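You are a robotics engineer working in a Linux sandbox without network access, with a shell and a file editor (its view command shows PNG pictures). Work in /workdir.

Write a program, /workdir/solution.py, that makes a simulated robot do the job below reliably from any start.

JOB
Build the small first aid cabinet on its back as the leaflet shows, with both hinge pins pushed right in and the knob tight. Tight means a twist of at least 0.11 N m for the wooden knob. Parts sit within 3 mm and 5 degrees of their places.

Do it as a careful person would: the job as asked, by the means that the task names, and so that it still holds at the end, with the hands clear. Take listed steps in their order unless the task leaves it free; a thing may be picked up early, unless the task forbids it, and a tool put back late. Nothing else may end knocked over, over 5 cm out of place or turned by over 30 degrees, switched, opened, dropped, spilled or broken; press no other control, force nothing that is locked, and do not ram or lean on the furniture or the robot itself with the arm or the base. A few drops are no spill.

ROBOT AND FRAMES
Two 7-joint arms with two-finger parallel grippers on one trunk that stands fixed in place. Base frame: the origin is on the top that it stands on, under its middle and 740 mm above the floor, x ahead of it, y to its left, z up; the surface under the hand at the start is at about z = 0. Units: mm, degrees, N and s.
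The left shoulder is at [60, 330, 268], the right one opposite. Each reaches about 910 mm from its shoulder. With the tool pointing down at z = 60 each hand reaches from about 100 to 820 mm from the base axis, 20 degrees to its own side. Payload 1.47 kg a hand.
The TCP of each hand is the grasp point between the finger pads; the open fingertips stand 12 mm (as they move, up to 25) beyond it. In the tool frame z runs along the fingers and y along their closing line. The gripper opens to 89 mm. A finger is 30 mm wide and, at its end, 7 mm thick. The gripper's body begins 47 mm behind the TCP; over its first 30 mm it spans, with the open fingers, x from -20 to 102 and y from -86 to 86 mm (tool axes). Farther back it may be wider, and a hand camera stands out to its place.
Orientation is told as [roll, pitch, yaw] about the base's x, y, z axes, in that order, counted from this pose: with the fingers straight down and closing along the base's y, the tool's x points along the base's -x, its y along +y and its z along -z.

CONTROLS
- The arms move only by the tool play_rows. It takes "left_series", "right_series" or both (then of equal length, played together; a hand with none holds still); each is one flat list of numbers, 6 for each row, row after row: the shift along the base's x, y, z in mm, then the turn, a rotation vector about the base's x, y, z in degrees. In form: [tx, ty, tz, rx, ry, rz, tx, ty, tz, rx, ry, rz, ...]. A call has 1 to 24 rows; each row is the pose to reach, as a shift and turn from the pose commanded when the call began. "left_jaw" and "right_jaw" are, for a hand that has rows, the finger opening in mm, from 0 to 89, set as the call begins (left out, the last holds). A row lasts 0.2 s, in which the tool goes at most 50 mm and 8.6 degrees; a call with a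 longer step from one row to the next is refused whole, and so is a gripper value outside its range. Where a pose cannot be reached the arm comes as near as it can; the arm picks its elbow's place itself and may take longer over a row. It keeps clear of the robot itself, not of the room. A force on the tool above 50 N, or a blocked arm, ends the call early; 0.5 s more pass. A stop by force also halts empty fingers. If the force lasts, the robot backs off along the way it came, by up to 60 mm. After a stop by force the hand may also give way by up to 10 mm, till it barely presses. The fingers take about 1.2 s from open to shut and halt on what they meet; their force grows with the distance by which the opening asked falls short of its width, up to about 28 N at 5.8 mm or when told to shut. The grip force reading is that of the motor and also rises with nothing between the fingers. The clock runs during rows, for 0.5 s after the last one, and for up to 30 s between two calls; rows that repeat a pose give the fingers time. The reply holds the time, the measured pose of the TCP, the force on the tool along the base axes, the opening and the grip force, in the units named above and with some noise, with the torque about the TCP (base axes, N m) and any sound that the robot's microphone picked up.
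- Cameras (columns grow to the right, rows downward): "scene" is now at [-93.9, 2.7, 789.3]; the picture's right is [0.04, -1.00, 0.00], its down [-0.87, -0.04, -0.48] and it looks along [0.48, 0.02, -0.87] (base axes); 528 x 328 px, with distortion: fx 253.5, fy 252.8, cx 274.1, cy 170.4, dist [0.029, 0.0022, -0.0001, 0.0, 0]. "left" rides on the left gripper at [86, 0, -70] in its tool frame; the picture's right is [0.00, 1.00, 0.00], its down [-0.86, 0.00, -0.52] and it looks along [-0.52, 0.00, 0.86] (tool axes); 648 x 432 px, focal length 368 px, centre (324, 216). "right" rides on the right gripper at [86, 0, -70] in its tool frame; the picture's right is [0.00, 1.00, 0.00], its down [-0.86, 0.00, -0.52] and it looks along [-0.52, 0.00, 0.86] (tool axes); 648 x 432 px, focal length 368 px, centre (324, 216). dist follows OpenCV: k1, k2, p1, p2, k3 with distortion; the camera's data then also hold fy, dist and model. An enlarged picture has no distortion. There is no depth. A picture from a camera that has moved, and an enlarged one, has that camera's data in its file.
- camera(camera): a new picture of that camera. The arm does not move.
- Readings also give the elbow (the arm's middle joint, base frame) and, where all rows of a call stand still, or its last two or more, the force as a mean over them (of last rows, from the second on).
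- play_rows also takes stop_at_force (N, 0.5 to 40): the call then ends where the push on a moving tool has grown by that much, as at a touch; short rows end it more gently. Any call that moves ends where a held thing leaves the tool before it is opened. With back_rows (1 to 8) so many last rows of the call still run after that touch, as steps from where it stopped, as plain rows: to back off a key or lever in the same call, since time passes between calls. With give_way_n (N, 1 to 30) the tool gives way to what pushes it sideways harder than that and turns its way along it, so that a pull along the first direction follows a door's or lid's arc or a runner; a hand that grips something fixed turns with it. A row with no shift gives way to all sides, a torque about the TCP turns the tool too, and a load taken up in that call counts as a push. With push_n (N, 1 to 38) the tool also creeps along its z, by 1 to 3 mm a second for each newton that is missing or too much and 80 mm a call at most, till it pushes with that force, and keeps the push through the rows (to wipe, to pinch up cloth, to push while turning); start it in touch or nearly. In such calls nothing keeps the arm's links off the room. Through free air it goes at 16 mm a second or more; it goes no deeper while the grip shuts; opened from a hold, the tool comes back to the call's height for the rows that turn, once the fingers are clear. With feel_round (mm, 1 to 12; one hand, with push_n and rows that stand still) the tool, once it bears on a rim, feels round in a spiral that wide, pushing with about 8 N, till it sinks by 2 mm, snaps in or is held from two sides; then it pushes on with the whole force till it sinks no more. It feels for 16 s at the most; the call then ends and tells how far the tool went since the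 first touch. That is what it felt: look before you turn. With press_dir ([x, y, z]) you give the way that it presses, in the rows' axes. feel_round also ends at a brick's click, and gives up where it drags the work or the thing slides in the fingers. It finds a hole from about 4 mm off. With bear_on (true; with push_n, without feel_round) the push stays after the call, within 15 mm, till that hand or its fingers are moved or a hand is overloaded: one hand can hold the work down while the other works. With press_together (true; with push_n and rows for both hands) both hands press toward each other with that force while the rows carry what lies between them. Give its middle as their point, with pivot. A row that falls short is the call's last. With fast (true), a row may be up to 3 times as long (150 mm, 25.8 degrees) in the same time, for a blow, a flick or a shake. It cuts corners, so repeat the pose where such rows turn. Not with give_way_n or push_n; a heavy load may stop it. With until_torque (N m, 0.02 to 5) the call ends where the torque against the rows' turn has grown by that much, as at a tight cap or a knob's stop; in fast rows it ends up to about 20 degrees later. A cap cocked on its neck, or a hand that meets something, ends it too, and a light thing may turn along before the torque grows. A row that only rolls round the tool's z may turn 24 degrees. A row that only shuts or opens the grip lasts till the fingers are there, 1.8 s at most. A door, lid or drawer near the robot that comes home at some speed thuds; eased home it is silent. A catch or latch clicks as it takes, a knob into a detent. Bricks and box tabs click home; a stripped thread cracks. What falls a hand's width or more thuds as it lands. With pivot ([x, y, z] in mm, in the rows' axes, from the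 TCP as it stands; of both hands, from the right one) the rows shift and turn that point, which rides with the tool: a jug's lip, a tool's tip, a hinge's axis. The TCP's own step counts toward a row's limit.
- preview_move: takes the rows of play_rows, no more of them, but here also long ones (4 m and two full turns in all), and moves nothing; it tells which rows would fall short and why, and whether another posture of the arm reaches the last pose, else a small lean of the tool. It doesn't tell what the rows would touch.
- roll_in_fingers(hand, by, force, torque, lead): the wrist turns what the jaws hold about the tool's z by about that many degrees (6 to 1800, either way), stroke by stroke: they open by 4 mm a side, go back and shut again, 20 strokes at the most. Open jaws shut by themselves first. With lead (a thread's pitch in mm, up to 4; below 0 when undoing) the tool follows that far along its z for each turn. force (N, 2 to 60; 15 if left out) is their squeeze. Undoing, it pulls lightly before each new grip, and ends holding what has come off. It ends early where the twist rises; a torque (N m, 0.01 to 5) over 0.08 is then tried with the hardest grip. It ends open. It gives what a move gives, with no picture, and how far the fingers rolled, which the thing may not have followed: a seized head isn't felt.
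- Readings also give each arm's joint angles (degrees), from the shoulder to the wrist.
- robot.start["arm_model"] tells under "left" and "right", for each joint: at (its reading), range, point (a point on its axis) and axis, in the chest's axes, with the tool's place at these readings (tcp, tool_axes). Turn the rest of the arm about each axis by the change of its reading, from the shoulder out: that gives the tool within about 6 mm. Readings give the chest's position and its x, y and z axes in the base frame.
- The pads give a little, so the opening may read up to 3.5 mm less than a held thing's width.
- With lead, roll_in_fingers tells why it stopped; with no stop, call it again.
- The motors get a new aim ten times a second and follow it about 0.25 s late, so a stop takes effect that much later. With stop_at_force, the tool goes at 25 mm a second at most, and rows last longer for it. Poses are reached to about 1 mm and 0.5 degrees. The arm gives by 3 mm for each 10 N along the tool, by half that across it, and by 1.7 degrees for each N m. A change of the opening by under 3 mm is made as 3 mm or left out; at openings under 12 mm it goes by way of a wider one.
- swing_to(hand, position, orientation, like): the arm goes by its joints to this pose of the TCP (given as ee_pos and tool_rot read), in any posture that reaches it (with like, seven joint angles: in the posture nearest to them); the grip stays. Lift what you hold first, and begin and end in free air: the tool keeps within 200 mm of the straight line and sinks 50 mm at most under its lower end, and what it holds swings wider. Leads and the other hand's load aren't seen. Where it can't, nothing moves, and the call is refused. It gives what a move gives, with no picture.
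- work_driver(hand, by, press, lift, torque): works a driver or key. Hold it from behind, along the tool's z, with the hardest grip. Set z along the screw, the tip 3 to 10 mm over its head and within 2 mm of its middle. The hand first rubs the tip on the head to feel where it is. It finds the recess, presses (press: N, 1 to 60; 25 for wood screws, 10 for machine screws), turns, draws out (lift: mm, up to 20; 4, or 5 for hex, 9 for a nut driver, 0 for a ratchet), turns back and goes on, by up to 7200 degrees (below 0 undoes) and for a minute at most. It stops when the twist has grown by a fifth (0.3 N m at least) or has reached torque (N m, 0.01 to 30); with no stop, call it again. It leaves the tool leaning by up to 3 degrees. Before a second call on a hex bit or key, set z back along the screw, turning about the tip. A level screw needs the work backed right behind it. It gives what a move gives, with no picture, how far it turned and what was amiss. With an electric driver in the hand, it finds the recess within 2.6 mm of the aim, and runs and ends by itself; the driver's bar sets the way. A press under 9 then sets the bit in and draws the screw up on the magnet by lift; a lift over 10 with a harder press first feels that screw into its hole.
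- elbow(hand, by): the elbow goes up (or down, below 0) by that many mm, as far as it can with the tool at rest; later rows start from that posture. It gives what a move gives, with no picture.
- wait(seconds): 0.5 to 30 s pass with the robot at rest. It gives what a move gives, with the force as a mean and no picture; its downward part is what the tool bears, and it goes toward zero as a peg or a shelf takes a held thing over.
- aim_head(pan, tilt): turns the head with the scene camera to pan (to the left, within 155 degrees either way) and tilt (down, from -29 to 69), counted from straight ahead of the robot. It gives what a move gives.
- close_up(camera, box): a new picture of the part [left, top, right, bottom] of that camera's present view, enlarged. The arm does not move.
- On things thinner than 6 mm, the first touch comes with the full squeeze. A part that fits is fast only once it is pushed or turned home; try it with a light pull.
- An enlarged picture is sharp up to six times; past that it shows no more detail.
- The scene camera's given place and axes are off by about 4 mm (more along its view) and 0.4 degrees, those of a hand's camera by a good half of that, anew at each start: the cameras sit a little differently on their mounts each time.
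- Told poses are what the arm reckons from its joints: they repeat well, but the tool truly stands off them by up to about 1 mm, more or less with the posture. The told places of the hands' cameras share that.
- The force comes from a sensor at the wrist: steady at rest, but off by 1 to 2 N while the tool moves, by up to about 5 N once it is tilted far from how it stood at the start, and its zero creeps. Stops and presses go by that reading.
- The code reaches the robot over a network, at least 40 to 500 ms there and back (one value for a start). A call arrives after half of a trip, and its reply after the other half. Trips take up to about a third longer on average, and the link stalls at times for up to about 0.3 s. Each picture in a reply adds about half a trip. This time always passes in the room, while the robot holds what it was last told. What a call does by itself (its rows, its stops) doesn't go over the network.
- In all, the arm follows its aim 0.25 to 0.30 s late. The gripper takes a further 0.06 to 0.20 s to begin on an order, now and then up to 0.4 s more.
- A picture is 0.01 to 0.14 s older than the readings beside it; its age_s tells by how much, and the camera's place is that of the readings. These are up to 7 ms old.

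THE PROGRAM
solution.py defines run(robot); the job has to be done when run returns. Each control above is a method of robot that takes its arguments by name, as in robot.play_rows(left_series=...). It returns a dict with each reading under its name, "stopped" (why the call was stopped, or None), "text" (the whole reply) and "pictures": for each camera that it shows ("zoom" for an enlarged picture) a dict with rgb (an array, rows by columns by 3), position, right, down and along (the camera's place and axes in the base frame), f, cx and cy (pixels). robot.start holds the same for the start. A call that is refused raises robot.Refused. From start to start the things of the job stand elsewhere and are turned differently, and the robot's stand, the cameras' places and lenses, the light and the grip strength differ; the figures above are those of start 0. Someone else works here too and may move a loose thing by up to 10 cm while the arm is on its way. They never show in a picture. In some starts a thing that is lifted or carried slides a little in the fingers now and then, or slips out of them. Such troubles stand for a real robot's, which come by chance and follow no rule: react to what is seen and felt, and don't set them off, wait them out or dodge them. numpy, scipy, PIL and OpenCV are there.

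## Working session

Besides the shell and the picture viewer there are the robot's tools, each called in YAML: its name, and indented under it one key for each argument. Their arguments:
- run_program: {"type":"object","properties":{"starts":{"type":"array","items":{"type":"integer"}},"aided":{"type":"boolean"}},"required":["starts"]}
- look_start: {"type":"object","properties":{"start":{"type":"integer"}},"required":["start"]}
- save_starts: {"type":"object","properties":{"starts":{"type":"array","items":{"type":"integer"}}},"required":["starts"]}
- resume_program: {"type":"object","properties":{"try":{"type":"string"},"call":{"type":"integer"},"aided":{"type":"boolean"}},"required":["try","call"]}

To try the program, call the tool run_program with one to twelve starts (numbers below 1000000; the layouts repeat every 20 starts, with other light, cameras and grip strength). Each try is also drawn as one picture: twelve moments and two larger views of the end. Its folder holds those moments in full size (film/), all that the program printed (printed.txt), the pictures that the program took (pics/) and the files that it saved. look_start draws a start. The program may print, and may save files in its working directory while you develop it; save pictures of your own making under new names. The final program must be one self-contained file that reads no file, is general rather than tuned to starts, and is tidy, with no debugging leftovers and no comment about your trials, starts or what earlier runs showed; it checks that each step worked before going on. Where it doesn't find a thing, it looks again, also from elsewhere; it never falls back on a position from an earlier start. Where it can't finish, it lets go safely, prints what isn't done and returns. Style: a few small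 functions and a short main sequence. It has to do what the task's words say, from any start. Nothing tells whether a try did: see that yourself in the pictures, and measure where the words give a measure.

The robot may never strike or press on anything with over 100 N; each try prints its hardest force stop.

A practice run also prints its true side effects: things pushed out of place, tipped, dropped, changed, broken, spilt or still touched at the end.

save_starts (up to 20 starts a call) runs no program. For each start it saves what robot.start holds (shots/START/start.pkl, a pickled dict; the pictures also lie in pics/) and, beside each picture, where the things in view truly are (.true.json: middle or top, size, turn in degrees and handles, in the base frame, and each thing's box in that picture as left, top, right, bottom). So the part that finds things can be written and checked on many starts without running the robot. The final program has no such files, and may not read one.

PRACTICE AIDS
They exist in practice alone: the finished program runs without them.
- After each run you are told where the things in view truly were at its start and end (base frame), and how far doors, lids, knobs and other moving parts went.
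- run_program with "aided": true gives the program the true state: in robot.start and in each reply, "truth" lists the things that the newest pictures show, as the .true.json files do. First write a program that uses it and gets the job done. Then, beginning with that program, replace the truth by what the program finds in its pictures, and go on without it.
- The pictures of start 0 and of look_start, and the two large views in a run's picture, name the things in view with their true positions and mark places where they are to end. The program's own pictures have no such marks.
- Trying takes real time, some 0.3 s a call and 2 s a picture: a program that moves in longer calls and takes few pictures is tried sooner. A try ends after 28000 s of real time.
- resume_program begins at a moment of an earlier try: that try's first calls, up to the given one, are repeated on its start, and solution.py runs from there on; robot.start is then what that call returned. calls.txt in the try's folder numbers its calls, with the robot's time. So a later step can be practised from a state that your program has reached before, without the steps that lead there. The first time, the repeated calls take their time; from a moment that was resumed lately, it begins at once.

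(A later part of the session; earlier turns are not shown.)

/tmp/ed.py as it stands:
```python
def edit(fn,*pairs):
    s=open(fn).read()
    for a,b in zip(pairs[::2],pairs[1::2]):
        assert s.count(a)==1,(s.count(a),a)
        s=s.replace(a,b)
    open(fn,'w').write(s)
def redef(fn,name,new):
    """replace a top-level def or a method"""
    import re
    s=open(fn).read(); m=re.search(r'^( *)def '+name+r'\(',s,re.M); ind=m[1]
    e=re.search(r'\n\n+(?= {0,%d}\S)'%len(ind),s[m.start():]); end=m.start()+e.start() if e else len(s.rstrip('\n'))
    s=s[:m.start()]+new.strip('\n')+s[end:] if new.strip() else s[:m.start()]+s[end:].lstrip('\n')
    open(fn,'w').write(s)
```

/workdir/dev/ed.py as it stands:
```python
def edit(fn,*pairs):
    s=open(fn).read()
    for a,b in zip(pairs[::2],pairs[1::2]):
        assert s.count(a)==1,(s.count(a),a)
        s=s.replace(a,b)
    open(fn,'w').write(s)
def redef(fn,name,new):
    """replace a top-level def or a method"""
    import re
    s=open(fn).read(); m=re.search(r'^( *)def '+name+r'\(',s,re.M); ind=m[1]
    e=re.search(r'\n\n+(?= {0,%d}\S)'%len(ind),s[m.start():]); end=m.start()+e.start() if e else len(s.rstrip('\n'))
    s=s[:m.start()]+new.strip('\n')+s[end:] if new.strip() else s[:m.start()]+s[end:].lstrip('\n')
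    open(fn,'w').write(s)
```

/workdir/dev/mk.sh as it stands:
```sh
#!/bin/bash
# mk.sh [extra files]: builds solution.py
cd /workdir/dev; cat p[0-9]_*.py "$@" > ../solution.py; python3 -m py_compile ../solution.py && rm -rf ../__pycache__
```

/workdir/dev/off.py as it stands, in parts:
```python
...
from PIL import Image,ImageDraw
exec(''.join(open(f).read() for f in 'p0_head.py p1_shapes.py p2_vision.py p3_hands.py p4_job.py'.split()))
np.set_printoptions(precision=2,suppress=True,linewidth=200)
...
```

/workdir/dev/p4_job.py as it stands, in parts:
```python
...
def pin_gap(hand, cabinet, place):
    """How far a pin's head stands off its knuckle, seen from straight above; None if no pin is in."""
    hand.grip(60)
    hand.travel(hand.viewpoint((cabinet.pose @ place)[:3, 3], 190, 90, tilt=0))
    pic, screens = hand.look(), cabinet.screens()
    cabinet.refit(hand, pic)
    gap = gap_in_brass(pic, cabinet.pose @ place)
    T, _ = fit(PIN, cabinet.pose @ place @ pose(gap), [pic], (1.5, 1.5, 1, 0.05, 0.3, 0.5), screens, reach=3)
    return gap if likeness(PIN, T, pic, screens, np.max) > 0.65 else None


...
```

View /workdir/pics/a.png

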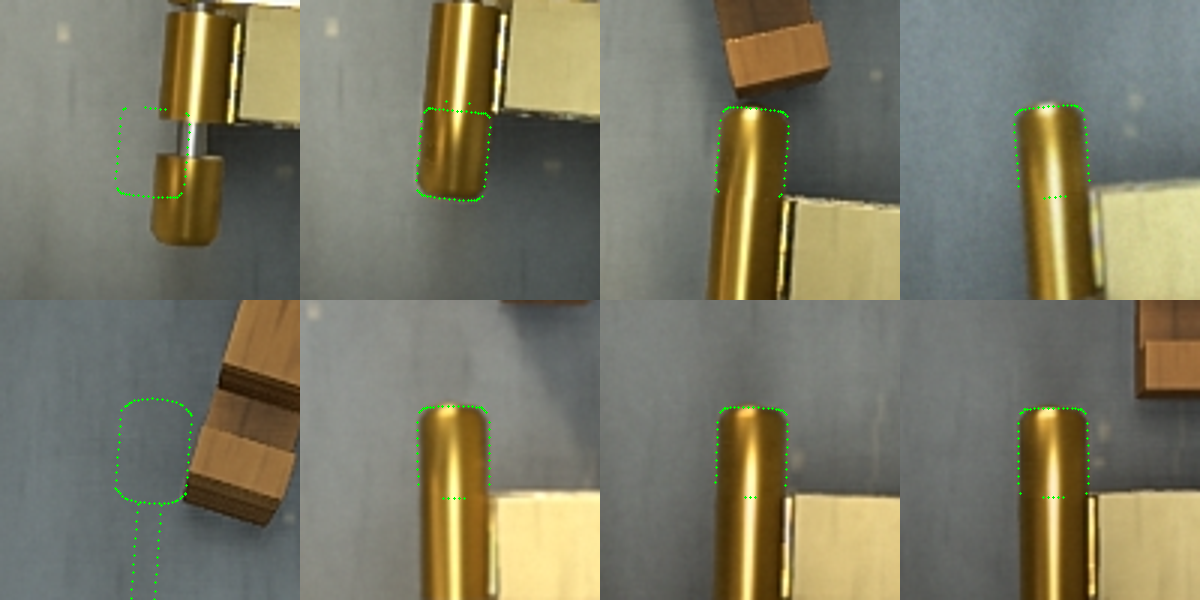

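```bash
cd /workdir/dev; cat > /tmp/e.py <<'E'
from ed import *
edit('p4_job.py','screens, np.max) > 0.65 else None','screens, np.max) > 0.5 else None')
E
PYTHONPATH=/tmp python3 /tmp/e.py; ./mk.sh; mkdir -p old/v73; cp p[0-9]_*.py ../solution.py old/v73/; ./mk.sh devtools.py; cat ok.py | head -40
```

```text
import pickle,glob,sys,numpy as np
want={'hinge side':[(0,-90,40)],'plain side':[(0,83,34)],'end board':[(-126,0,39),(126,0,39)],'grooved shelf':[(-42,0,35),(42,0,35)],'divider':[(0,0,31)],
 'guard rail':[(-100,0,66),(-16,0,66),(68,0,66)],'glazed cabinet door':[(0,-7,84)],'hinge pin':[(128,-97,78),(-128,-97,78)],'wooden knob':[(0,70.5,99)]}
for d in sorted(glob.glob(f'/workdir/runs/{int(sys.argv[1]):03d}_start*')):
    D=pickle.load(open(d+'/dump.pkl','rb')); seen={}
    F=[f for f in D['fits'] if f['who']=='refit']
    for p in D['pics']:
        t=p['truth'] or []; pan=[x for x in t if x['name']=='cabinet back panel']; f=[f for f in F if f['n']<=p_n] if (p_n:=next(i for i,q in enumerate(D['pics']) if q is p)) else []
        if not pan or not f: continue
        R=f[-1]['T'][:3,:3]; c=np.array(pan[0]['centre'])
        for x in t:
            if x['name'] in want:
                r=(x['centre']-c)@R; k=int(np.argmin([np.linalg.norm(r-w) for w in want[x['name']]])); e=r-want[x['name']][k]
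                if np.linalg.norm(e)<30: seen[x['name'],k]=(e,x['tilt'])
    miss=[(n,k) for n in want for k in range(len(want[n])) if (n,k) not in seen]
    worst=sorted(seen.items(),key=lambda kv:-np.linalg.norm(kv[1][0]))[:2]
    print(d.split('/')[-1],'missing',miss,'worst',[(k[0],e.round(1).tolist()) for k,(e,_) in worst],'pins',[seen.get(('hinge pin',k),([9]*3,))[0][0].round(1).item() for k in (0,1) if ('hinge pin',k) in seen],'tilt',max(t for k,(_,t) in seen.items() if 'pin' not in k[0]))
```

run_program:
  starts: [404,405,414,415,419,420,427,433,438,442]
  aided: true

```text
start 404: the program ran to its end; ended at 1769 s after 869 calls; force stops 0; side effects: none; picture: runs/073_start404/film.png
truly, at the start (base frame, mm): cabinet back panel middle [381.0, -75.0, 6.0], turned -92.0 degrees; hinge side middle [295.0, 208.0, 47.0], turned 163.0 degrees; plain side middle [280.0, 160.0, 41.0], turned 163.0 degrees; end board middle [345.0, 370.0, 46.0], turned -107.0 degrees; grooved shelf middle [319.0, 286.0, 42.0], turned -107.0 degrees; end board middle [332.0, 328.0, 46.0], turned -107.0 degrees; grooved shelf middle [306.0, 244.0, 42.0], turned -107.0 degrees; divider middle [303.0, -513.0, 30.0], turned -3.0 degrees; guard rail middle [145.0, -48.0, 6.0], turned -9.0 degrees; guard rail middle [188.0, -230.0, 6.0], turned -2.0 degrees; guard rail middle [224.0, -59.0, 6.0], turned -1.0 degrees; glazed cabinet door middle [367.0, -344.0, 30.0], turned -179.0 degrees; wooden knob middle [593.0, -488.0, 15.0], turned -67.0 degrees; door rest middle [367.0, -350.0, 9.0], turned 1.0 degrees; leaflet middle [629.0, -80.0, 133.0], turned -90.0 degrees; pin block middle [248.0, -511.0, 8.0], turned -93.0 degrees
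truly, at the end (base frame, mm): cabinet back panel middle [381.0, -73.0, 6.0], turned -92.0 degrees; hinge side middle [291.0, -70.0, 46.0], turned -92.0 degrees; plain side middle [464.0, -76.0, 40.0], turned 88.0 degrees; end board middle [376.0, -199.0, 45.0], turned -92.0 degrees; grooved shelf middle [379.0, -115.0, 41.0], turned 88.0 degrees; end board middle [385.0, 53.0, 45.0], turned -92.0 degrees; grooved shelf middle [382.0, -31.0, 41.0], turned -92.0 degrees; divider middle [380.0, -73.0, 37.0], turned 88.0 degrees; guard rail middle [382.0, -57.0, 72.0], turned -92.0 degrees; guard rail middle [379.0, -141.0, 72.0], turned -92.0 degrees; guard rail middle [384.0, 27.0, 72.0], turned -92.0 degrees; glazed cabinet door middle [374.0, -72.0, 90.0], turned -91.0 degrees; wooden knob middle [452.0, -74.0, 105.0], turned 25.0 degrees; red knob middle [305.0, 465.0, 16.0], turned -90.0 degrees; pin block middle [248.0, -510.0, 8.0], turned -93.0 degrees; long glazing bead middle [380.0, 550.0, 9.0], turned 0.0 degrees
782 TROUBLE the fingers missed the rail
1171 DOOR [ 1.  -0.2] 0.3 truth [ 1.2 -1. ] like [0.98, 0.99]
1288 GAP 1 pic 126 6.0 shift 0.2 truth 4.6
1309 GAP 1 pic 127 0 shift -1.8 truth -0.1
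1440 GAP -1 pic 141 7.2 shift -0.7 truth 5.8
1461 GAP -1 pic 142 0 shift -0.1 truth -0.1
1745 DOOR [-1.2  0.1] 0.6 truth [-0.8 -0. ] like [0.98, 0.99]
1750 GAP 1 pic 149 0 shift -0.0 truth -0.9
1758 GAP -1 pic 150 0 shift 0.2 truth 0.9
end 1768.8 151 pics

start 405: the program ran to its end; ended at 2497 s after 1581 calls; force stops 0; side effects: none; picture: runs/073_start405/film.png
truly, at the start (base frame, mm): cabinet back panel middle [384.0, -8.0, 6.0], turned -90.0 degrees; hinge side middle [356.0, 246.0, 47.0], turned 179.0 degrees; plain side middle [355.0, 195.0, 41.0], turned 179.0 degrees; end board middle [360.0, 415.0, 46.0], turned -91.0 degrees; grooved shelf middle [358.0, 327.0, 42.0], turned -91.0 degrees; end board middle [359.0, 371.0, 46.0], turned -91.0 degrees; grooved shelf middle [357.0, 283.0, 42.0], turned -91.0 degrees; divider middle [360.0, -489.0, 30.0], turned -13.0 degrees; guard rail middle [150.0, -1.0, 6.0], turned 7.0 degrees; guard rail middle [200.0, -125.0, 6.0], turned 0.0 degrees; guard rail middle [244.0, -39.0, 6.0], turned 7.0 degrees; glazed cabinet door middle [362.0, -273.0, 30.0], turned -180.0 degrees; hinge pin middle [267.0, -468.0, 13.0], turned -103.0 degrees; wooden knob middle [503.0, -420.0, 15.0], turned -102.0 degrees; door rest middle [362.0, -279.0, 9.0], turned 0.0 degrees; board stand middle [357.0, 305.0, 15.0], turned -91.0 degrees
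truly, at the end (base frame, mm): cabinet back panel middle [383.0, -5.0, 6.0], turned -91.0 degrees; hinge side middle [292.0, -4.0, 46.0], turned -91.0 degrees; plain side middle [466.0, -5.0, 40.0], turned 89.0 degrees; end board middle [382.0, -131.0, 45.0], turned -91.0 degrees; grooved shelf middle [383.0, -47.0, 41.0], turned 89.0 degrees; end board middle [384.0, 121.0, 45.0], turned -91.0 degrees; grooved shelf middle [383.0, 37.0, 41.0], turned -91.0 degrees; divider middle [383.0, -5.0, 37.0], turned 90.0 degrees; guard rail middle [383.0, 95.0, 72.0], turned -91.0 degrees; guard rail middle [382.0, 12.0, 72.0], turned -91.0 degrees; guard rail middle [382.0, -72.0, 72.0], turned -91.0 degrees; glazed cabinet door middle [375.0, -5.0, 90.0], turned -91.0 degrees; hinge pin middle [255.0, -109.0, 5.0], turned -66.0 degrees; wooden knob middle [503.0, -420.0, 15.0], turned -102.0 degrees; red knob middle [305.0, 515.0, 16.0], turned -90.0 degrees; pin block middle [306.0, -476.0, 8.0], turned -103.0 degrees
868 TROUBLE no hand can bring the rail from where it lies
1061 DOOR [ 0.5 -0.1] 0.1 truth [ 1. -0.] like [0.98, 0.99]
1152 GAP 1 pic 122 None shift -0.5 truth
1152 TROUBLE the pin does not go right in
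1176 GAP 1 pic 124 None shift -0.4 truth
1378 GAP 1 pic 157 None shift -0.3 truth
1378 TROUBLE the pin does not go right in
1400 GAP 1 pic 159 None shift -0.4 truth
1551 GAP 1 pic 181 3.5 shift -0.1 truth 2.5
1568 GAP 1 pic 182 0 shift -0.3 truth 0.7
1650 TROUBLE no hand can bring the hinge pin from where it lies
1668 GAP -1 pic 196 None shift -0.1 truth
1745 TROUBLE no hand can bring the hinge pin from where it lies
1763 GAP -1 pic 209 None shift -0.7 truth
1899 TROUBLE no hand can bring the hinge pin from where it lies
1919 GAP -1 pic 225 None shift -0.4 truth
1993 TROUBLE no hand can bring the hinge pin from where it lies
2013 GAP -1 pic 237 None shift -0.1 truth
2081 TROUBLE no hand can bring the hinge pin from where it lies
2099 GAP -1 pic 248 None shift -0.1 truth
2217 TROUBLE the fingers missed the hinge pin
2244 GAP -1 pic 262 None shift -0.8 truth
2275 TROUBLE no hand can bring the hinge pin from where it lies
2291 GAP -1 pic 266 None shift -0.2 truth
2322 TROUBLE no hand can bring the hinge pin from where it lies
2340 GAP -1 pic 270 None shift -0.5 truth
2397 TROUBLE no hand can bring the hinge pin from where it lies
2413 GAP -1 pic 279 None shift -0.5 truth
2489 TROUBLE the fingers missed the hinge pin
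2489 TROUBLE the fingers missed the hinge pin
Stopped: the fingers missed the hinge pin. Not done: hinge pin, knob.
end 2497.2 287 pics

start 414: the program ran to its end; ended at 1799 s after 890 calls; force stops 0; side effects: none; picture: runs/073_start414/film.png
truly, at the start (base frame, mm): cabinet back panel middle [367.0, 15.0, 6.0], turned -89.0 degrees; hinge side middle [379.0, 295.0, 47.0], turned 173.0 degrees; plain side middle [373.0, 245.0, 41.0], turned 173.0 degrees; end board middle [398.0, 463.0, 46.0], turned -97.0 degrees; grooved shelf middle [388.0, 376.0, 42.0], turned -97.0 degrees; end board middle [393.0, 420.0, 46.0], turned -97.0 degrees; grooved shelf middle [383.0, 332.0, 42.0], turned -97.0 degrees; divider middle [313.0, -399.0, 30.0], turned 4.0 degrees; guard rail middle [179.0, 126.0, 6.0], turned 13.0 degrees; guard rail middle [158.0, -70.0, 6.0], turned 16.0 degrees; guard rail middle [230.0, 29.0, 6.0], turned -4.0 degrees; glazed cabinet door middle [360.0, -238.0, 30.0], turned 180.0 degrees; hinge pin middle [218.0, -406.0, 13.0], turned -86.0 degrees; wooden knob middle [539.0, -319.0, 15.0], turned -88.0 degrees; board stand middle [385.0, 354.0, 15.0], turned -97.0 degrees; door rest middle [360.0, -245.0, 9.0], turned 0.0 degrees
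truly, at the end (base frame, mm): cabinet back panel middle [366.0, 17.0, 6.0], turned -90.0 degrees; hinge side middle [275.0, 16.0, 46.0], turned -89.0 degrees; plain side middle [449.0, 18.0, 40.0], turned 90.0 degrees; end board middle [367.0, -109.0, 45.0], turned -90.0 degrees; grooved shelf middle [366.0, -25.0, 41.0], turned 90.0 degrees; end board middle [365.0, 143.0, 45.0], turned -90.0 degrees; grooved shelf middle [366.0, 60.0, 41.0], turned -89.0 degrees; divider middle [366.0, 18.0, 37.0], turned 90.0 degrees; guard rail middle [365.0, 33.0, 72.0], turned 91.0 degrees; guard rail middle [365.0, 117.0, 72.0], turned -89.0 degrees; guard rail middle [366.0, -51.0, 72.0], turned 90.0 degrees; glazed cabinet door middle [358.0, 17.0, 90.0], turned -89.0 degrees; hinge pin middle [270.0, -112.0, 84.0], turned -90.0 degrees; hinge pin middle [266.0, 145.0, 84.0], turned 89.0 degrees; wooden knob middle [436.0, 19.0, 105.0], turned -167.0 degrees; red knob middle [305.0, 565.0, 16.0], turned -90.0 degrees
980 TROUBLE no hand can bring the rail from where it lies
1192 DOOR [1.1 1.4] -0.3 truth [1.9 2. ] like [0.98, 0.99]
1212 TROUBLE the door sits askew
1232 DOOR [-1.2 -0.1] -0.0 truth [-1.1  0. ] like [0.98, 0.99]
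1347 GAP 1 pic 125 8.0 shift 0.3 truth 6.1
1371 GAP 1 pic 126 0 shift -1.4 truth -0.6
1504 GAP -1 pic 141 10.4 shift -0.6 truth 9.3
1524 GAP -1 pic 142 0 shift -0.8 truth 0.6
1777 DOOR [-0.2 -1.3] 0.5 truth [-0.1 -1. ] like [0.96, 0.98]
1782 GAP 1 pic 149 0 shift 0.1 truth -0.7
1789 GAP -1 pic 150 0.1 shift 0.3 truth 2.1
end 1798.0 151 pics

start 415: the program ran to its end; ended at 4800 s after 2547 calls; force stops 0; side effects: none; picture: runs/073_start415/film.png
truly, at the start (base frame, mm): cabinet back panel middle [381.0, 24.0, 6.0], turned -92.0 degrees; hinge side middle [299.0, 302.0, 47.0], turned -166.0 degrees; plain side middle [311.0, 253.0, 41.0], turned -166.0 degrees; end board middle [259.0, 467.0, 46.0], turned -76.0 degrees; grooved shelf middle [280.0, 381.0, 42.0], turned -76.0 degrees; end board middle [270.0, 424.0, 46.0], turned -76.0 degrees; grooved shelf middle [290.0, 339.0, 42.0], turned -76.0 degrees; divider middle [318.0, -431.0, 30.0], turned -7.0 degrees; guard rail middle [178.0, 103.0, 6.0], turned 17.0 degrees; guard rail middle [150.0, -81.0, 6.0], turned -9.0 degrees; guard rail middle [242.0, 36.0, 6.0], turned 9.0 degrees; glazed cabinet door middle [360.0, -238.0, 30.0], turned 180.0 degrees; hinge pin middle [179.0, -413.0, 13.0], turned -97.0 degrees; hinge pin middle [224.0, -419.0, 13.0], turned -97.0 degrees; wooden knob middle [538.0, -359.0, 15.0], turned -100.0 degrees; leaflet middle [620.0, 159.0, 133.0], turned -90.0 degrees
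truly, at the end (base frame, mm): cabinet back panel middle [395.0, -25.0, 6.0], turned -92.0 degrees; hinge side middle [305.0, -21.0, 46.0], turned -92.0 degrees; plain side middle [478.0, -28.0, 40.0], turned 88.0 degrees; end board middle [390.0, -151.0, 45.0], turned -92.0 degrees; grooved shelf middle [397.0, 17.0, 41.0], turned -92.0 degrees; end board middle [401.0, 101.0, 45.0], turned -92.0 degrees; grooved shelf middle [416.0, 146.0, 15.0], turned -155.0 degrees; divider middle [318.0, -431.0, 30.0], turned -7.0 degrees; guard rail middle [178.0, 103.0, 6.0], turned 17.0 degrees; guard rail middle [150.0, -81.0, 6.0], turned -9.0 degrees; guard rail middle [242.0, 36.0, 6.0], turned 9.0 degrees; glazed cabinet door middle [360.0, -252.0, 30.0], turned 174.0 degrees; hinge pin middle [179.0, -413.0, 13.0], turned -97.0 degrees; hinge pin middle [224.0, -419.0, 13.0], turned -97.0 degrees; wooden knob middle [538.0, -359.0, 15.0], turned -100.0 degrees; red knob middle [305.0, 565.0, 16.0], turned -90.0 degrees
501 TROUBLE the shelf slipped out of the fingers
797 TROUBLE the shelf does not go in
1183 TROUBLE the shelf does not go in
1499 TROUBLE the shelf does not go in
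1812 TROUBLE the shelf does not go in
2168 TROUBLE the shelf is not where it was seen
2346 TROUBLE the shelf is not where it was seen
2669 TROUBLE no shelf is to be seen
2970 TROUBLE no shelf is to be seen
3287 TROUBLE no shelf is to be seen
3603 TROUBLE no shelf is to be seen
3909 TROUBLE no shelf is to be seen
4226 TROUBLE no shelf is to be seen
4485 TROUBLE the shelf is not where it was seen
4786 TROUBLE no shelf is to be seen
4786 TROUBLE no shelf is to be seen
Stopped: no shelf is to be seen. Not done: shelf, divider, rail, rail, rail, door, hinge pin, hinge pin, knob.
end 4798.8 460 pics

start 419: the program ran to its end; ended at 1749 s after 903 calls; force stops 0; side effects: none; picture: runs/073_start419/film.png
truly, at the start (base frame, mm): cabinet back panel middle [316.0, -19.0, 6.0], turned -90.0 degrees; hinge side middle [258.0, 239.0, 47.0], turned -172.0 degrees; plain side middle [265.0, 188.0, 41.0], turned -172.0 degrees; end board middle [234.0, 406.0, 46.0], turned -82.0 degrees; grooved shelf middle [246.0, 319.0, 42.0], turned -82.0 degrees; end board middle [240.0, 363.0, 46.0], turned -82.0 degrees; grooved shelf middle [253.0, 275.0, 42.0], turned -82.0 degrees; divider middle [320.0, -449.0, 30.0], turned -5.0 degrees; guard rail middle [99.0, 63.0, 6.0], turned 5.0 degrees; guard rail middle [126.0, -178.0, 6.0], turned 3.0 degrees; guard rail middle [170.0, -52.0, 6.0], turned 9.0 degrees; glazed cabinet door middle [313.0, -276.0, 30.0], turned 179.0 degrees; hinge pin middle [225.0, -440.0, 13.0], turned -95.0 degrees; wooden knob middle [497.0, -360.0, 15.0], turned -109.0 degrees; leaflet middle [579.0, -30.0, 133.0], turned -90.0 degrees; door rest middle [312.0, -283.0, 9.0], turned -1.0 degrees
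truly, at the end (base frame, mm): cabinet back panel middle [315.0, -17.0, 6.0], turned -89.0 degrees; hinge side middle [225.0, -19.0, 46.0], turned -89.0 degrees; plain side middle [398.0, -17.0, 40.0], turned 91.0 degrees; end board middle [317.0, -143.0, 45.0], turned -89.0 degrees; grooved shelf middle [316.0, -59.0, 41.0], turned 91.0 degrees; end board middle [314.0, 109.0, 45.0], turned -89.0 degrees; grooved shelf middle [315.0, 25.0, 41.0], turned -89.0 degrees; divider middle [315.0, -18.0, 37.0], turned 91.0 degrees; guard rail middle [315.0, 82.0, 72.0], turned 91.0 degrees; guard rail middle [316.0, -2.0, 72.0], turned -89.0 degrees; guard rail middle [316.0, -86.0, 72.0], turned -89.0 degrees; glazed cabinet door middle [308.0, -18.0, 90.0], turned -89.0 degrees; wooden knob middle [386.0, -17.0, 105.0], turned -12.0 degrees; red knob middle [255.0, 515.0, 16.0], turned -90.0 degrees; short glazing bead middle [365.0, 510.0, 9.0], turned -90.0 degrees; pin block middle [265.0, -444.0, 8.0], turned -95.0 degrees
1106 DOOR [ 1.6 -0.8] 0.2 truth [ 1.9 -0. ] like [0.98, 0.98]
1126 TROUBLE the door sits askew
1140 DOOR [-0.8 -0.7] 0.3 truth [-1.  0.] like [0.95, 0.99]
1235 GAP 1 pic 123 3.2 shift -0.2 truth 2.3
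1253 GAP 1 pic 124 0 shift -1.0 truth 0.3
1380 GAP -1 pic 138 5.6 shift -0.7 truth 5.1
1398 GAP -1 pic 139 0 shift -0.5 truth 0.1
1663 DOOR [-0.6 -1.6] 0.0 truth [-1. -2.] like [0.98, 0.99]
1683 TROUBLE the door sits askew
1699 DOOR [0.2 0.1] -0.1 truth [-0.1  0. ] like [0.98, 0.99]
1704 GAP 1 pic 148 0 shift 0.4 truth 0.3
1712 GAP -1 pic 149 1.0 shift -0.7 truth 0.9
1738 GAP -1 pic 150 0 shift -0.9 truth -1.0
end 1747.3 151 pics

start 420: the program ran to its end; ended at 1901 s after 923 calls; force stops 0; side effects: none; picture: runs/073_start420/film.png
truly, at the start (base frame, mm): cabinet back panel middle [387.0, 39.0, 6.0], turned -91.0 degrees; hinge side middle [363.0, 278.0, 47.0], turned -169.0 degrees; plain side middle [372.0, 228.0, 41.0], turned -169.0 degrees; end board middle [331.0, 444.0, 46.0], turned -79.0 degrees; grooved shelf middle [347.0, 358.0, 42.0], turned -79.0 degrees; end board middle [339.0, 401.0, 46.0], turned -79.0 degrees; grooved shelf middle [356.0, 315.0, 42.0], turned -79.0 degrees; divider middle [342.0, -396.0, 30.0], turned 6.0 degrees; guard rail middle [178.0, 117.0, 6.0], turned -2.0 degrees; guard rail middle [135.0, -24.0, 6.0], turned -3.0 degrees; guard rail middle [265.0, 73.0, 6.0], turned -1.0 degrees; glazed cabinet door middle [360.0, -238.0, 30.0], turned 180.0 degrees; hinge pin middle [202.0, -409.0, 13.0], turned -84.0 degrees; hinge pin middle [247.0, -405.0, 13.0], turned -84.0 degrees; wooden knob middle [587.0, -291.0, 15.0], turned -122.0 degrees; leaflet middle [629.0, 20.0, 133.0], turned -90.0 degrees
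truly, at the end (base frame, mm): cabinet back panel middle [387.0, 39.0, 6.0], turned -92.0 degrees; hinge side middle [297.0, 42.0, 46.0], turned -92.0 degrees; plain side middle [470.0, 37.0, 40.0], turned 88.0 degrees; end board middle [383.0, -87.0, 45.0], turned -92.0 degrees; grooved shelf middle [386.0, -3.0, 41.0], turned 88.0 degrees; end board middle [391.0, 165.0, 45.0], turned -92.0 degrees; grooved shelf middle [389.0, 81.0, 41.0], turned -92.0 degrees; divider middle [387.0, 40.0, 37.0], turned 88.0 degrees; guard rail middle [388.0, 56.0, 72.0], turned 89.0 degrees; guard rail middle [391.0, 139.0, 72.0], turned -92.0 degrees; guard rail middle [386.0, -29.0, 72.0], turned 88.0 degrees; glazed cabinet door middle [380.0, 40.0, 90.0], turned -92.0 degrees; wooden knob middle [458.0, 38.0, 105.0], turned -29.0 degrees; red knob middle [305.0, 565.0, 16.0], turned -90.0 degrees; pin block middle [287.0, -401.0, 8.0], turned -85.0 degrees; short glazing bead middle [415.0, 560.0, 9.0], turned -90.0 degrees
1006 TROUBLE no hand can bring the rail from where it lies
1234 DOOR [1.6 1.6] -0.3 truth [1.1 2. ] like [0.98, 0.99]
1255 TROUBLE the door sits askew
1275 DOOR [-0.1 -0.1] -0.1 truth [-0.8  1. ] like [0.95, 0.99]
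1386 GAP 1 pic 123 3.2 shift 0.8 truth 2.5
1406 GAP 1 pic 124 0 shift -0.8 truth -0.4
1541 GAP -1 pic 138 8.6 shift -0.4 truth 7.7
1569 GAP -1 pic 139 0 shift -1.1 truth 0.1
1836 DOOR [ 0.8 -1.4] 0.1 truth [ 0.2 -1. ] like [0.95, 0.99]
1857 TROUBLE the door sits askew
1878 DOOR [-0.7 -0.2] -0.0 truth [-0.8 -0. ] like [0.95, 0.99]
1884 GAP 1 pic 148 0 shift -0.8 truth -0.1
1892 GAP -1 pic 149 0.1 shift -0.4 truth 0.4
end 1901.1 150 pics

start 427: the program ran to its end; ended at 1736 s after 833 calls; force stops 0; side effects: none; picture: runs/073_start427/film.png
truly, at the start (base frame, mm): cabinet back panel middle [394.0, 38.0, 6.0], turned -86.0 degrees; hinge side middle [363.0, 300.0, 47.0], turned -166.0 degrees; plain side middle [375.0, 251.0, 41.0], turned -166.0 degrees; end board middle [323.0, 464.0, 46.0], turned -76.0 degrees; grooved shelf middle [343.0, 379.0, 42.0], turned -76.0 degrees; end board middle [333.0, 421.0, 46.0], turned -76.0 degrees; grooved shelf middle [354.0, 336.0, 42.0], turned -76.0 degrees; divider middle [350.0, -406.0, 30.0], turned 3.0 degrees; guard rail middle [189.0, 129.0, 6.0], turned 5.0 degrees; guard rail middle [158.0, -84.0, 6.0], turned 17.0 degrees; guard rail middle [231.0, 46.0, 6.0], turned 5.0 degrees; glazed cabinet door middle [360.0, -238.0, 30.0], turned 180.0 degrees; hinge pin middle [210.0, -413.0, 13.0], turned -87.0 degrees; hinge pin middle [255.0, -411.0, 13.0], turned -87.0 degrees; wooden knob middle [574.0, -393.0, 15.0], turned -127.0 degrees; board stand middle [349.0, 357.0, 15.0], turned -76.0 degrees
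truly, at the end (base frame, mm): cabinet back panel middle [393.0, 39.0, 6.0], turned -86.0 degrees; hinge side middle [304.0, 32.0, 46.0], turned -86.0 degrees; plain side middle [476.0, 46.0, 40.0], turned 94.0 degrees; end board middle [402.0, -86.0, 45.0], turned -85.0 degrees; grooved shelf middle [396.0, -3.0, 41.0], turned 94.0 degrees; end board middle [384.0, 165.0, 45.0], turned -86.0 degrees; grooved shelf middle [390.0, 81.0, 41.0], turned -85.0 degrees; divider middle [393.0, 40.0, 37.0], turned 94.0 degrees; guard rail middle [392.0, 55.0, 72.0], turned 95.0 degrees; guard rail middle [386.0, 139.0, 72.0], turned -85.0 degrees; guard rail middle [398.0, -29.0, 72.0], turned 95.0 degrees; glazed cabinet door middle [387.0, 38.0, 90.0], turned -86.0 degrees; wooden knob middle [464.0, 44.0, 105.0], turned 148.0 degrees; red knob middle [305.0, 565.0, 16.0], turned -90.0 degrees; pin block middle [296.0, -408.0, 8.0], turned -87.0 degrees; short glazing bead middle [415.0, 560.0, 9.0], turned -90.0 degrees
1134 DOOR [ 0.7 -1.1] -0.0 truth [ 1.4 -1.1] like [0.97, 0.99]
1264 GAP 1 pic 119 4.8 shift 0.0 truth 4.3
1284 GAP 1 pic 120 0 shift -0.8 truth 0.4
1425 GAP -1 pic 134 6.1 shift 0.4 truth 3.8
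1453 GAP -1 pic 135 0 shift -0.7 truth -0.0
1711 DOOR [0.5 0.2] -0.3 truth [0.5 0.9] like [0.95, 0.98]
1718 GAP 1 pic 142 0 shift -0.4 truth 0.6
1726 GAP -1 pic 143 0 shift -0.6 truth 0.1
end 1735.4 144 pics

start 433: the program ran to its end; ended at 1547 s after 814 calls; force stops 0; side effects: none; picture: runs/073_start433/film.png
truly, at the start (base frame, mm): cabinet back panel middle [405.0, -68.0, 6.0], turned -97.0 degrees; hinge side middle [303.0, 206.0, 47.0], turned 164.0 degrees; plain side middle [289.0, 158.0, 41.0], turned 164.0 degrees; end board middle [351.0, 369.0, 46.0], turned -106.0 degrees; grooved shelf middle [326.0, 284.0, 42.0], turned -106.0 degrees; end board middle [339.0, 327.0, 46.0], turned -106.0 degrees; grooved shelf middle [314.0, 242.0, 42.0], turned -106.0 degrees; divider middle [347.0, -571.0, 30.0], turned -35.0 degrees; guard rail middle [130.0, -51.0, 6.0], turned -18.0 degrees; guard rail middle [196.0, -195.0, 6.0], turned -2.0 degrees; guard rail middle [223.0, 0.0, 6.0], turned -13.0 degrees; glazed cabinet door middle [374.0, -338.0, 30.0], turned 179.0 degrees; wooden knob middle [546.0, -500.0, 15.0], turned -105.0 degrees; door rest middle [374.0, -344.0, 9.0], turned -1.0 degrees; leaflet middle [629.0, -80.0, 133.0], turned -90.0 degrees; board stand middle [320.0, 263.0, 15.0], turned -106.0 degrees
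truly, at the end (base frame, mm): cabinet back panel middle [405.0, -67.0, 6.0], turned -98.0 degrees; hinge side middle [316.0, -55.0, 46.0], turned -98.0 degrees; plain side middle [487.0, -77.0, 40.0], turned 82.0 degrees; end board middle [388.0, -191.0, 45.0], turned -98.0 degrees; grooved shelf middle [399.0, -108.0, 41.0], turned 82.0 degrees; end board middle [422.0, 58.0, 45.0], turned -98.0 degrees; grooved shelf middle [410.0, -25.0, 41.0], turned -98.0 degrees; divider middle [404.0, -67.0, 37.0], turned 82.0 degrees; guard rail middle [407.0, -50.0, 72.0], turned 83.0 degrees; guard rail middle [396.0, -134.0, 72.0], turned -97.0 degrees; glazed cabinet door middle [398.0, -67.0, 90.0], turned -98.0 degrees; wooden knob middle [475.0, -77.0, 105.0], turned -20.0 degrees; red knob middle [305.0, 465.0, 16.0], turned -90.0 degrees; pin block middle [302.0, -540.0, 8.0], turned -125.0 degrees; long glazing bead middle [380.0, 550.0, 9.0], turned 0.0 degrees; first aid sign middle [230.0, 540.0, 6.0], turned 180.0 degrees
1002 DOOR [ 1.4 -0.3] 0.1 truth [ 2.  -0.8] like [0.84, 0.99]
1096 GAP 1 pic 120 4.7 shift 0.4 truth 4.2
1116 GAP 1 pic 121 0 shift -1.4 truth -0.6
1234 GAP -1 pic 134 9.7 shift 0.1 truth 8.5
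1253 GAP -1 pic 135 0 shift -0.6 truth 0.5
1526 DOOR [ 1.3 -0.1] 0.1 truth [0.9 0.1] like [0.73, 0.99]
1530 GAP 1 pic 142 0 shift 1.6 truth -0.1
1537 GAP -1 pic 143 0 shift 0.5 truth 1.0
end 1545.2 144 pics

start 438: the program ran to its end; ended at 1624 s after 865 calls; force stops 0; side effects: none; picture: runs/073_start438/film.png
truly, at the start (base frame, mm): cabinet back panel middle [379.0, 20.0, 6.0], turned -94.0 degrees; hinge side middle [379.0, 281.0, 47.0], turned 163.0 degrees; plain side middle [364.0, 233.0, 41.0], turned 163.0 degrees; end board middle [430.0, 443.0, 46.0], turned -107.0 degrees; grooved shelf middle [404.0, 359.0, 42.0], turned -107.0 degrees; end board middle [417.0, 401.0, 46.0], turned -107.0 degrees; grooved shelf middle [391.0, 317.0, 42.0], turned -107.0 degrees; divider middle [321.0, -445.0, 30.0], turned -20.0 degrees; guard rail middle [162.0, 142.0, 6.0], turned 19.0 degrees; guard rail middle [170.0, -32.0, 6.0], turned 21.0 degrees; guard rail middle [245.0, 36.0, 6.0], turned 0.0 degrees; glazed cabinet door middle [360.0, -238.0, 30.0], turned 180.0 degrees; hinge pin middle [190.0, -396.0, 13.0], turned -110.0 degrees; hinge pin middle [232.0, -412.0, 13.0], turned -110.0 degrees; wooden knob middle [503.0, -406.0, 15.0], turned -52.0 degrees; board stand middle [397.0, 338.0, 15.0], turned -107.0 degrees
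truly, at the end (base frame, mm): cabinet back panel middle [379.0, 20.0, 6.0], turned -94.0 degrees; hinge side middle [289.0, 27.0, 46.0], turned -94.0 degrees; plain side middle [462.0, 14.0, 40.0], turned 86.0 degrees; end board middle [370.0, -105.0, 45.0], turned -94.0 degrees; grooved shelf middle [376.0, -21.0, 41.0], turned 86.0 degrees; end board middle [388.0, 146.0, 45.0], turned -94.0 degrees; grooved shelf middle [382.0, 62.0, 41.0], turned -94.0 degrees; divider middle [379.0, 20.0, 37.0], turned 86.0 degrees; guard rail middle [387.0, 120.0, 72.0], turned 86.0 degrees; guard rail middle [381.0, 36.0, 72.0], turned -94.0 degrees; guard rail middle [374.0, -48.0, 72.0], turned 86.0 degrees; glazed cabinet door middle [371.0, 20.0, 90.0], turned -94.0 degrees; hinge pin middle [272.0, -101.0, 84.0], turned -93.0 degrees; wooden knob middle [448.0, 15.0, 105.0], turned -144.0 degrees; red knob middle [305.0, 565.0, 16.0], turned -90.0 degrees; pin block middle [269.0, -426.0, 8.0], turned -110.0 degrees
886 TROUBLE no hand can bring the rail from where it lies
1091 DOOR [ 0.9 -0.3] 0.2 truth [1.5 0.1] like [0.98, 0.99]
1183 GAP 1 pic 122 5.7 shift -0.5 truth 4.2
1202 GAP 1 pic 123 0 shift -1.6 truth -0.1
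1326 GAP -1 pic 137 4.1 shift 0.6 truth 3.1
1345 GAP -1 pic 138 0 shift -0.9 truth 0.2
1602 DOOR [ 0.7 -1.3] 0.3 truth [ 0.6 -1. ] like [0.9, 0.99]
1608 GAP 1 pic 145 0 shift 0.8 truth 0.1
1614 GAP -1 pic 146 0 shift -0.5 truth 0.8
end 1622.7 147 pics

start 442: the program ran to its end; ended at 1807 s after 841 calls; force stops 0; side effects: none; picture: runs/073_start442/film.png
truly, at the start (base frame, mm): cabinet back panel middle [400.0, 5.0, 6.0], turned -96.0 degrees; hinge side middle [321.0, 252.0, 47.0], turned -176.0 degrees; plain side middle [324.0, 201.0, 41.0], turned -176.0 degrees; end board middle [310.0, 421.0, 46.0], turned -86.0 degrees; grooved shelf middle [316.0, 333.0, 42.0], turned -86.0 degrees; end board middle [313.0, 377.0, 46.0], turned -86.0 degrees; grooved shelf middle [318.0, 289.0, 42.0], turned -86.0 degrees; divider middle [286.0, -448.0, 30.0], turned 21.0 degrees; guard rail middle [160.0, 69.0, 6.0], turned 13.0 degrees; guard rail middle [177.0, -116.0, 6.0], turned -21.0 degrees; guard rail middle [233.0, 75.0, 6.0], turned -3.0 degrees; glazed cabinet door middle [371.0, -275.0, 30.0], turned 179.0 degrees; wooden knob middle [385.0, -442.0, 15.0], turned -107.0 degrees; leaflet middle [632.0, -15.0, 133.0], turned -90.0 degrees; board stand middle [317.0, 311.0, 15.0], turned -86.0 degrees; door rest middle [371.0, -282.0, 9.0], turned -1.0 degrees
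truly, at the end (base frame, mm): cabinet back panel middle [399.0, 6.0, 6.0], turned -96.0 degrees; hinge side middle [310.0, 15.0, 46.0], turned -96.0 degrees; plain side middle [482.0, -2.0, 40.0], turned 84.0 degrees; end board middle [386.0, -119.0, 45.0], turned -96.0 degrees; grooved shelf middle [395.0, -36.0, 41.0], turned 84.0 degrees; end board middle [413.0, 131.0, 45.0], turned -96.0 degrees; grooved shelf middle [404.0, 48.0, 41.0], turned -96.0 degrees; divider middle [399.0, 6.0, 37.0], turned 84.0 degrees; guard rail middle [410.0, 105.0, 72.0], turned 84.0 degrees; guard rail middle [401.0, 22.0, 72.0], turned -96.0 degrees; guard rail middle [392.0, -61.0, 72.0], turned 84.0 degrees; glazed cabinet door middle [392.0, 6.0, 90.0], turned -96.0 degrees; hinge pin middle [289.0, -112.0, 84.0], turned -95.0 degrees; wooden knob middle [469.0, -2.0, 105.0], turned -16.0 degrees; red knob middle [305.0, 515.0, 16.0], turned -90.0 degrees; pin block middle [234.0, -467.0, 8.0], turned -69.0 degrees
1164 DOOR [1.5 0.7] 0.0 truth [1.7 1.1] like [0.98, 0.99]
1186 TROUBLE the door sits askew
1207 DOOR [-0.6 -0.6] -0.1 truth [-0.2 -0.1] like [0.85, 0.99]
1327 GAP 1 pic 121 4.5 shift 0.2 truth 4.3
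1348 GAP 1 pic 122 0 shift -0.2 truth 0.2
1489 GAP -1 pic 136 6.5 shift -0.8 truth 4.2
1510 GAP -1 pic 137 0 shift -1.2 truth -0.3
1783 DOOR [ 0.5 -0.8] 0.4 truth [0.8 0. ] like [0.98, 0.99]
1788 GAP 1 pic 144 0 shift 1.2 truth 0.7
1796 GAP -1 pic 145 0 shift -0.6 truth 0.8
end 1806.6 146 pics
```

```bash
cd /workdir/dev; ./mk.sh; ./lg 73 405 1075 1152 | grep -v "cand\|PIC\|ROOM" | cut -c1-215 | head -70
```

```text
 1076.0 r n=3 goal [260.61 -497.31 87.69 0. 0. -103.24] err [0.21 0.35 0.01 -0. -0. -0.26] F [0.2 0.1 0.5] M [-0.03 0.02 -0.01] w 21.7 q7 -116.1 
 1079.2 r n=13 touch=6 goal [260.9 -497.6 32.7 0. 0. -103.5] err [-0.12 0.07 0.7 0. -0.1 0.] F [0.1 -0.1 0.4] M [0. 0.01 -0.01] w 21.7 q7 -115.7 
 1080.6 r n=1 {'right_jaw': 0.0} goal [260.61 -497.31 32.69 0. 0. -103.24] err [0.05 0.2 -0.69 -0. -0. 0.24] F [0. -0.1 0.5] M [0. 0.01 0.] w 12.0 q7 -116.2 
 1082.5 r n=6 touch=15 goal [260.8 -497.4 60.77 0. -0. -103.] err [-0.63 0.06 0.23 -0. 0. 0.] F [0. 0.1 0.1] M [-0.04 -0.01 0.] w 11.6 q7 -115.9 
 1088.6 r n=23 touch=4 goal [323.43 -380.89 60.88 0. -0. -96.38] err [0.27 -0.5 -0.48 -0.1 0.1 -0.32] F [-0.2 -0.1 0.] M [-0.01 -0.03 -0.02] w 11.6 q7 -101.0 
 1094.5 r n=23 touch=4 goal [383.12 -270.03 60.75 -0. 0. -90.07] err [-0.13 0.47 0.45 0.3 0.1 0.27] F [0.2 -0.2 0.] M [-0.01 0.03 0.] w 11.6 q7 -85.1 
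 1095.5 r n=2 touch=4 goal [385.86 -264.98 60.77 -0. -0. -89.77] err [-0.08 -0.76 0.13 -0.2 0.1 -0.03] F [-0.2 0.1 -0.1] M [-0.04 -0.04 0.] w 11.6 q7 -83.9 
 1100.3 r n=14 touch=4 goal [385.86 -264.98 136.77 0. -0. -89.77] err [0.22 0.84 0.03 -0.1 -0.4 -0.03] F [-0.1 -0.3 -0.3] M [0.02 -0.01 -0.01] w 11.6 q7 -87.9 
 1107.2 r n=23 touch=4 goal [323.88 -150.86 136.73 -0.01 -0.05 -89.77] err [-0.06 0.12 -0.53 0.01 0.15 -0.03] F [-0.1 -0.1 -0.1] M [-0.01 -0.03 -0.01] w 11.6 q7 -72.0 
 1108.8 r n=4 touch=4 goal [315.34 -135.26 136.77 0. -0. -89.77] err [0.03 -0.14 0.73 0. 0.1 -0.03] F [0. -0.3 0.1] M [0.01 -0.01 0.] w 11.6 q7 -70.4 
 1113.1 r n=7 touch=4 goal [288.42 -155.37 136.77 -0. -0. -89.77] err [0.23 0.18 -0.57 0.1 0.1 0.07] F [0. 0.1 0.1] M [-0.03 0. 0.] w 11.6 q7 -59.7 
 1113.9 r n=1 {'right_jaw': 0.0} goal [288.6 -155.6 136.2 0.1 0.1 -89.7] err [-0.1 0.1 -0. -0. -0. -0.] F [0.3 -0.1 -0.2] M [0. 0.04 0.] w 11.6 q7 -59.7 
 1115.5 r n=5 goal [288.57 -133.51 144.24 0.1 0.1 -89.7] err [0.08 -0.57 0.46 0.1 -0. 0.] F [-0.1 0. 0.] M [-0.02 -0.01 -0.01] w 11.6 q7 -56.9 
 1115.5 INHAND hinge pin 112 [-12.5 0.1 -6.4] tilt 17
 1115.5 FIT refit joined pic 112 moved [0.87 -0.12 0.1 0.02 -0.01 -0.14] like 0.87 -> [384.7 -7.81 11.55 0.02 -0.01 -89.91]
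 1118.9 r n=13 goal [288.22 -214.24 136.2 0.1 0.1 -89.84] err [0.16 -0.32 -0.2 0. -0. -0.26] F [0.2 0.4 0.1] M [-0.09 0.04 0.] w 11.6 q7 -66.9 
 1121.8 r n=6 touch=5 goal [288.03 -209.01 103.27 -0. -0. -89.91] err [-0.51 0.18 -0.37 -0.2 -0.1 0.11] F [-0.1 0. -0.1] M [-0.02 -0.02 0.] w 11.6 q7 -66.2 
 1121.8 offset hinge pin [42.52 0.07 0.1 -0.2 -0.1 0.11] feed
 1123.2 r n=4 touch=3.5 goal [288.19 -203.5 102.9 -0.2 -0.1 -89.8] err [0.4 0.11 -0.2 -0.1 -0. 0.] F [-0.2 -0.2 0.3] M [0. -0.04 0.] w 11.6 q7 -65.5 
 1123.2 INHAND hinge pin 113 [-11.9 -0.1 -7.3] tilt 17
 1123.2 FIT refit joined pic 113 moved [0.38 0. 0.19 -0. -0.01 -0.] like 0.89 -> [384.7 -8.19 11.65 -0. -0.01 -89.91]
 1123.2 offset hinge pin [37.54 0.15 -0.1 -0.3 -0.1 0.11] feed
 1124.8 r n=4 touch=3.5 goal [288.29 -198.9 102.7 -0.3 -0.1 -89.8] err [0.2 0.31 0.1 0.1 -0.1 -0.] F [0.4 -0.3 -0.8] M [-0.02 0.01 -0.02] w 11.6 q7 -64.8 
 1124.8 INHAND hinge pin 114 [-12.1 -0.4 -6.4] tilt 17
 1124.8 FIT refit joined pic 114 moved [-0.31 0. 0.17 -0. -0. 0.] like 0.89 -> [384.7 -7.88 11.63 -0. -0. -89.91]
 1124.8 offset hinge pin [33.08 0.49 -0.03 -0.2 -0.2 0.11] feed
 1126.4 r n=4 touch=3.5 goal [288.59 -194.1 102.8 -0.2 -0.2 -89.8] err [0.3 -0.49 -0.2 -0.1 -0.2 -0.] F [0.1 -1.3 -2.1] M [-0.18 0.03 0.] w 11.6 q7 -63.9 
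 1126.4 INHAND hinge pin 115 [-12.5 0.1 -7.1] tilt 18
 1126.4 FIT refit joined pic 115 moved [-0.18 0. 0.17 -0.01 -0. 0.] like 0.89 -> [384.71 -7.71 11.63 -0.01 -0. -89.91]
 1126.4 offset hinge pin [28.63 -0.04 -0.29 -0.3 -0.4 0.11] feed
 1128.0 r n=4 touch=3.5 goal [288.09 -189.4 102.6 -0.3 -0.4 -89.8] err [-0.5 0.71 -0.29 0.1 0.1 0.] F [0.6 -0.6 -1.7] M [-0.07 -0.02 -0.03] w 11.6 q7 -63.2 
 1128.0 INHAND hinge pin 116 [-12. -0.6 -7.8] tilt 18
 1128.0 FIT refit joined pic 116 moved [0.21 0. -0.29 -0. 0.01 0.] like 0.84 -> [384.71 -7.92 11.17 -0. 0.01 -89.9]
 1128.0 offset hinge pin [22.88 0.69 -0.56 -0.2 -0.3 0.1] feed
 1129.5 r n=4 touch=3.5 goal [288.79 -183.9 102.3 -0.2 -0.3 -89.8] err [0.5 -0.09 0.2 -0.1 -0.1 -0.] F [-0.5 -1.8 -2.1] M [-0.11 0. 0.01] w 11.6 q7 -62.6 
 1129.5 INHAND hinge pin 117 [-11.5 0.5 -8.] tilt 19
 1129.5 FIT refit joined pic 117 moved [0.34 0. -0.12 -0.01 0. 0.] like 0.86 -> [384.72 -8.26 11.34 -0.01 0. -89.9]
 1129.5 offset hinge pin [18.07 0.55 -0.39 -0.3 -0.4 0.1] feed
 1131.2 r n=4 touch=3.5 goal [288.69 -179.4 102.5 -0.3 -0.4 -89.8] err [0. -0.09 0.3 0. 0.1 0.] F [-0.1 -1.7 -2.4] M [-0.12 0.03 0.] w 11.6 q7 -61.9 
 1131.2 INHAND hinge pin 118 [-11.5 -0.4 -8.3] tilt 20
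 1131.2 FIT refit joined pic 118 moved [-0.26 0.01 0.27 -0.01 -0.01 0.] like 0.87 -> [384.72 -7.99 11.72 -0.01 -0.01 -89.9]
 1131.2 offset hinge pin [13.29 0.45 -0.06 -0.3 -0.3 0.1] feed
 1132.7 r n=4 touch=3.5 goal [288.59 -174.4 102.8 -0.3 -0.3 -89.8] err [-0. -0.19 -0.2 -0. -0. -0.] F [-0.2 -1.6 -1.9] M [-0.15 0. -0.01] w 11.6 q7 -61.2 
 1132.7 INHAND hinge pin 119 [-11.5 -0.2 -8.1] tilt 20
 1132.7 FIT refit joined pic 119 moved [-0.21 0.01 0.57 -0.02 -0.01 0.] like 0.85 -> [384.73 -7.79 12.03 -0.02 -0.01 -89.9]
 1132.7 offset hinge pin [8.5 0.24 -0.26 -0.3 -0.3 0.1] feed
 1134.3 r n=4 touch=3.5 goal [288.39 -169.4 102.6 -0.3 -0.3 -89.8] err [-0.7 0.11 0.4 0.1 -0. 0.] F [-0.2 -1.6 -2.3] M [-0.13 -0.02 -0.01] w 11.6 q7 -60.4 
 1134.3 INHAND hinge pin 120 [-11.8 -0.3 -8.5] tilt 20
 1134.3 FIT refit joined pic 120 moved [-0.07 0. 0.04 -0.01 -0. 0.] like 0.81 -> [384.73 -7.72 11.49 -0.01 -0. -89.9]
 1134.3 offset hinge pin [2.86 0.38 0.14 -0.2 -0.3 0.1] feed
 1135.7 r n=1 {'right_jaw': 19.6} goal [288.5 -168.7 103. -0.2 -0.3 -89.8] err [-0. 0. 0. -0. -0. -0.] F [0.3 -0.2 0.3] M [0.01 0.03 -0.01] w 19.6 q7 -60.5 
 1137.3 r n=5 goal [288.5 -168.7 163. -0.2 -0.3 -89.8] err [0.4 0.2 0.1 0.1 0.1 0.] F [-0.3 -0.1 0.1] M [-0.02 -0.05 -0.01] w 19.6 q7 -60.6 
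 1139.1 r n=1 {'right_jaw': 89.0} goal [288.7 -169.1 163.1 -0.1 -0.2 -89.8] err [0. 0. 0. -0. -0. 0.] F [-0.1 0. 0.4] M [-0.02 -0.02 -0.01] w 88.3 q7 -60.6 
 1140.0 r n=1 goal [288.7 -169.1 190. -0.1 -0.2 -89.8] err [-0.1 -0.3 -0.3 0.1 0.1 0.] F [-0.2 0. 0.3] M [-0.03 -0.03 -0.01] w 88.3 q7 -60.6 
 1142.2 r n=8 goal [382.92 13.57 404.45 0. 21. -90.] err [-1.39 -0.52 0.48 -0.14 -0.1 0.09] F [0.3 -0.3 0.6] M [-0.01 0.03 0.01] w 88.3 q7 -55.4 
 1143.4 r n=3 goal [382.92 13.57 404.45 0. 21. -90.] err [0.77 0.68 -0.4 -0.04 0. 0.09] F [0.3 -0.4 0.6] M [0. 0.03 0.] w 88.3 q7 -55.7 
 1148.5 r n=1 {'right_jaw': 60.0} goal [383.6 13. 403.8 0. 21. -89.9] err [-0.04 0. 0.09 0. 0. -0.] F [0.2 -0.4 0.6] M [0. 0.03 0.] w 60.4 q7 -55.7 
 1150.8 r n=8 goal [284.59 -181.88 190. -0. 31. -90.] err [0.26 -0.49 -0.19 -0.05 0.3 -0.09] F [0.4 -0.5 0.7] M [-0.01 0.05 0.03] w 60.4 q7 -89.6 
 1152.0 r n=3 goal [284.59 -181.88 167.39 0. 31. -90.] err [0.63 0.11 0.16 -0.05 -0.3 -0.09] F [0.6 -0.4 0.8] M [-0.03 0.08 0.05] w 60.4 q7 -91.7 
 1152.0 FIT refit joined pic 122 moved [-0.25 1.13 -0.55 -0.01 0.01 -0.13] like 0.89 -> [383.72 -6.84 10.93 -0.01 0.01 -89.89]
 1152.0 FIT pin_gap PIN pic 122 moved [-0.73 0.24 -0.02 -0. 0. 0.] like 0.12 -> [287.31 -191.78 83.46 -0. 0. -89.89]
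 1152.0 LIKE PIN 122 0.18
 1152.0 GAP 1 pic 122 None shift -0.5 truth
 1152.0 TROUBLE the pin does not go right in
```

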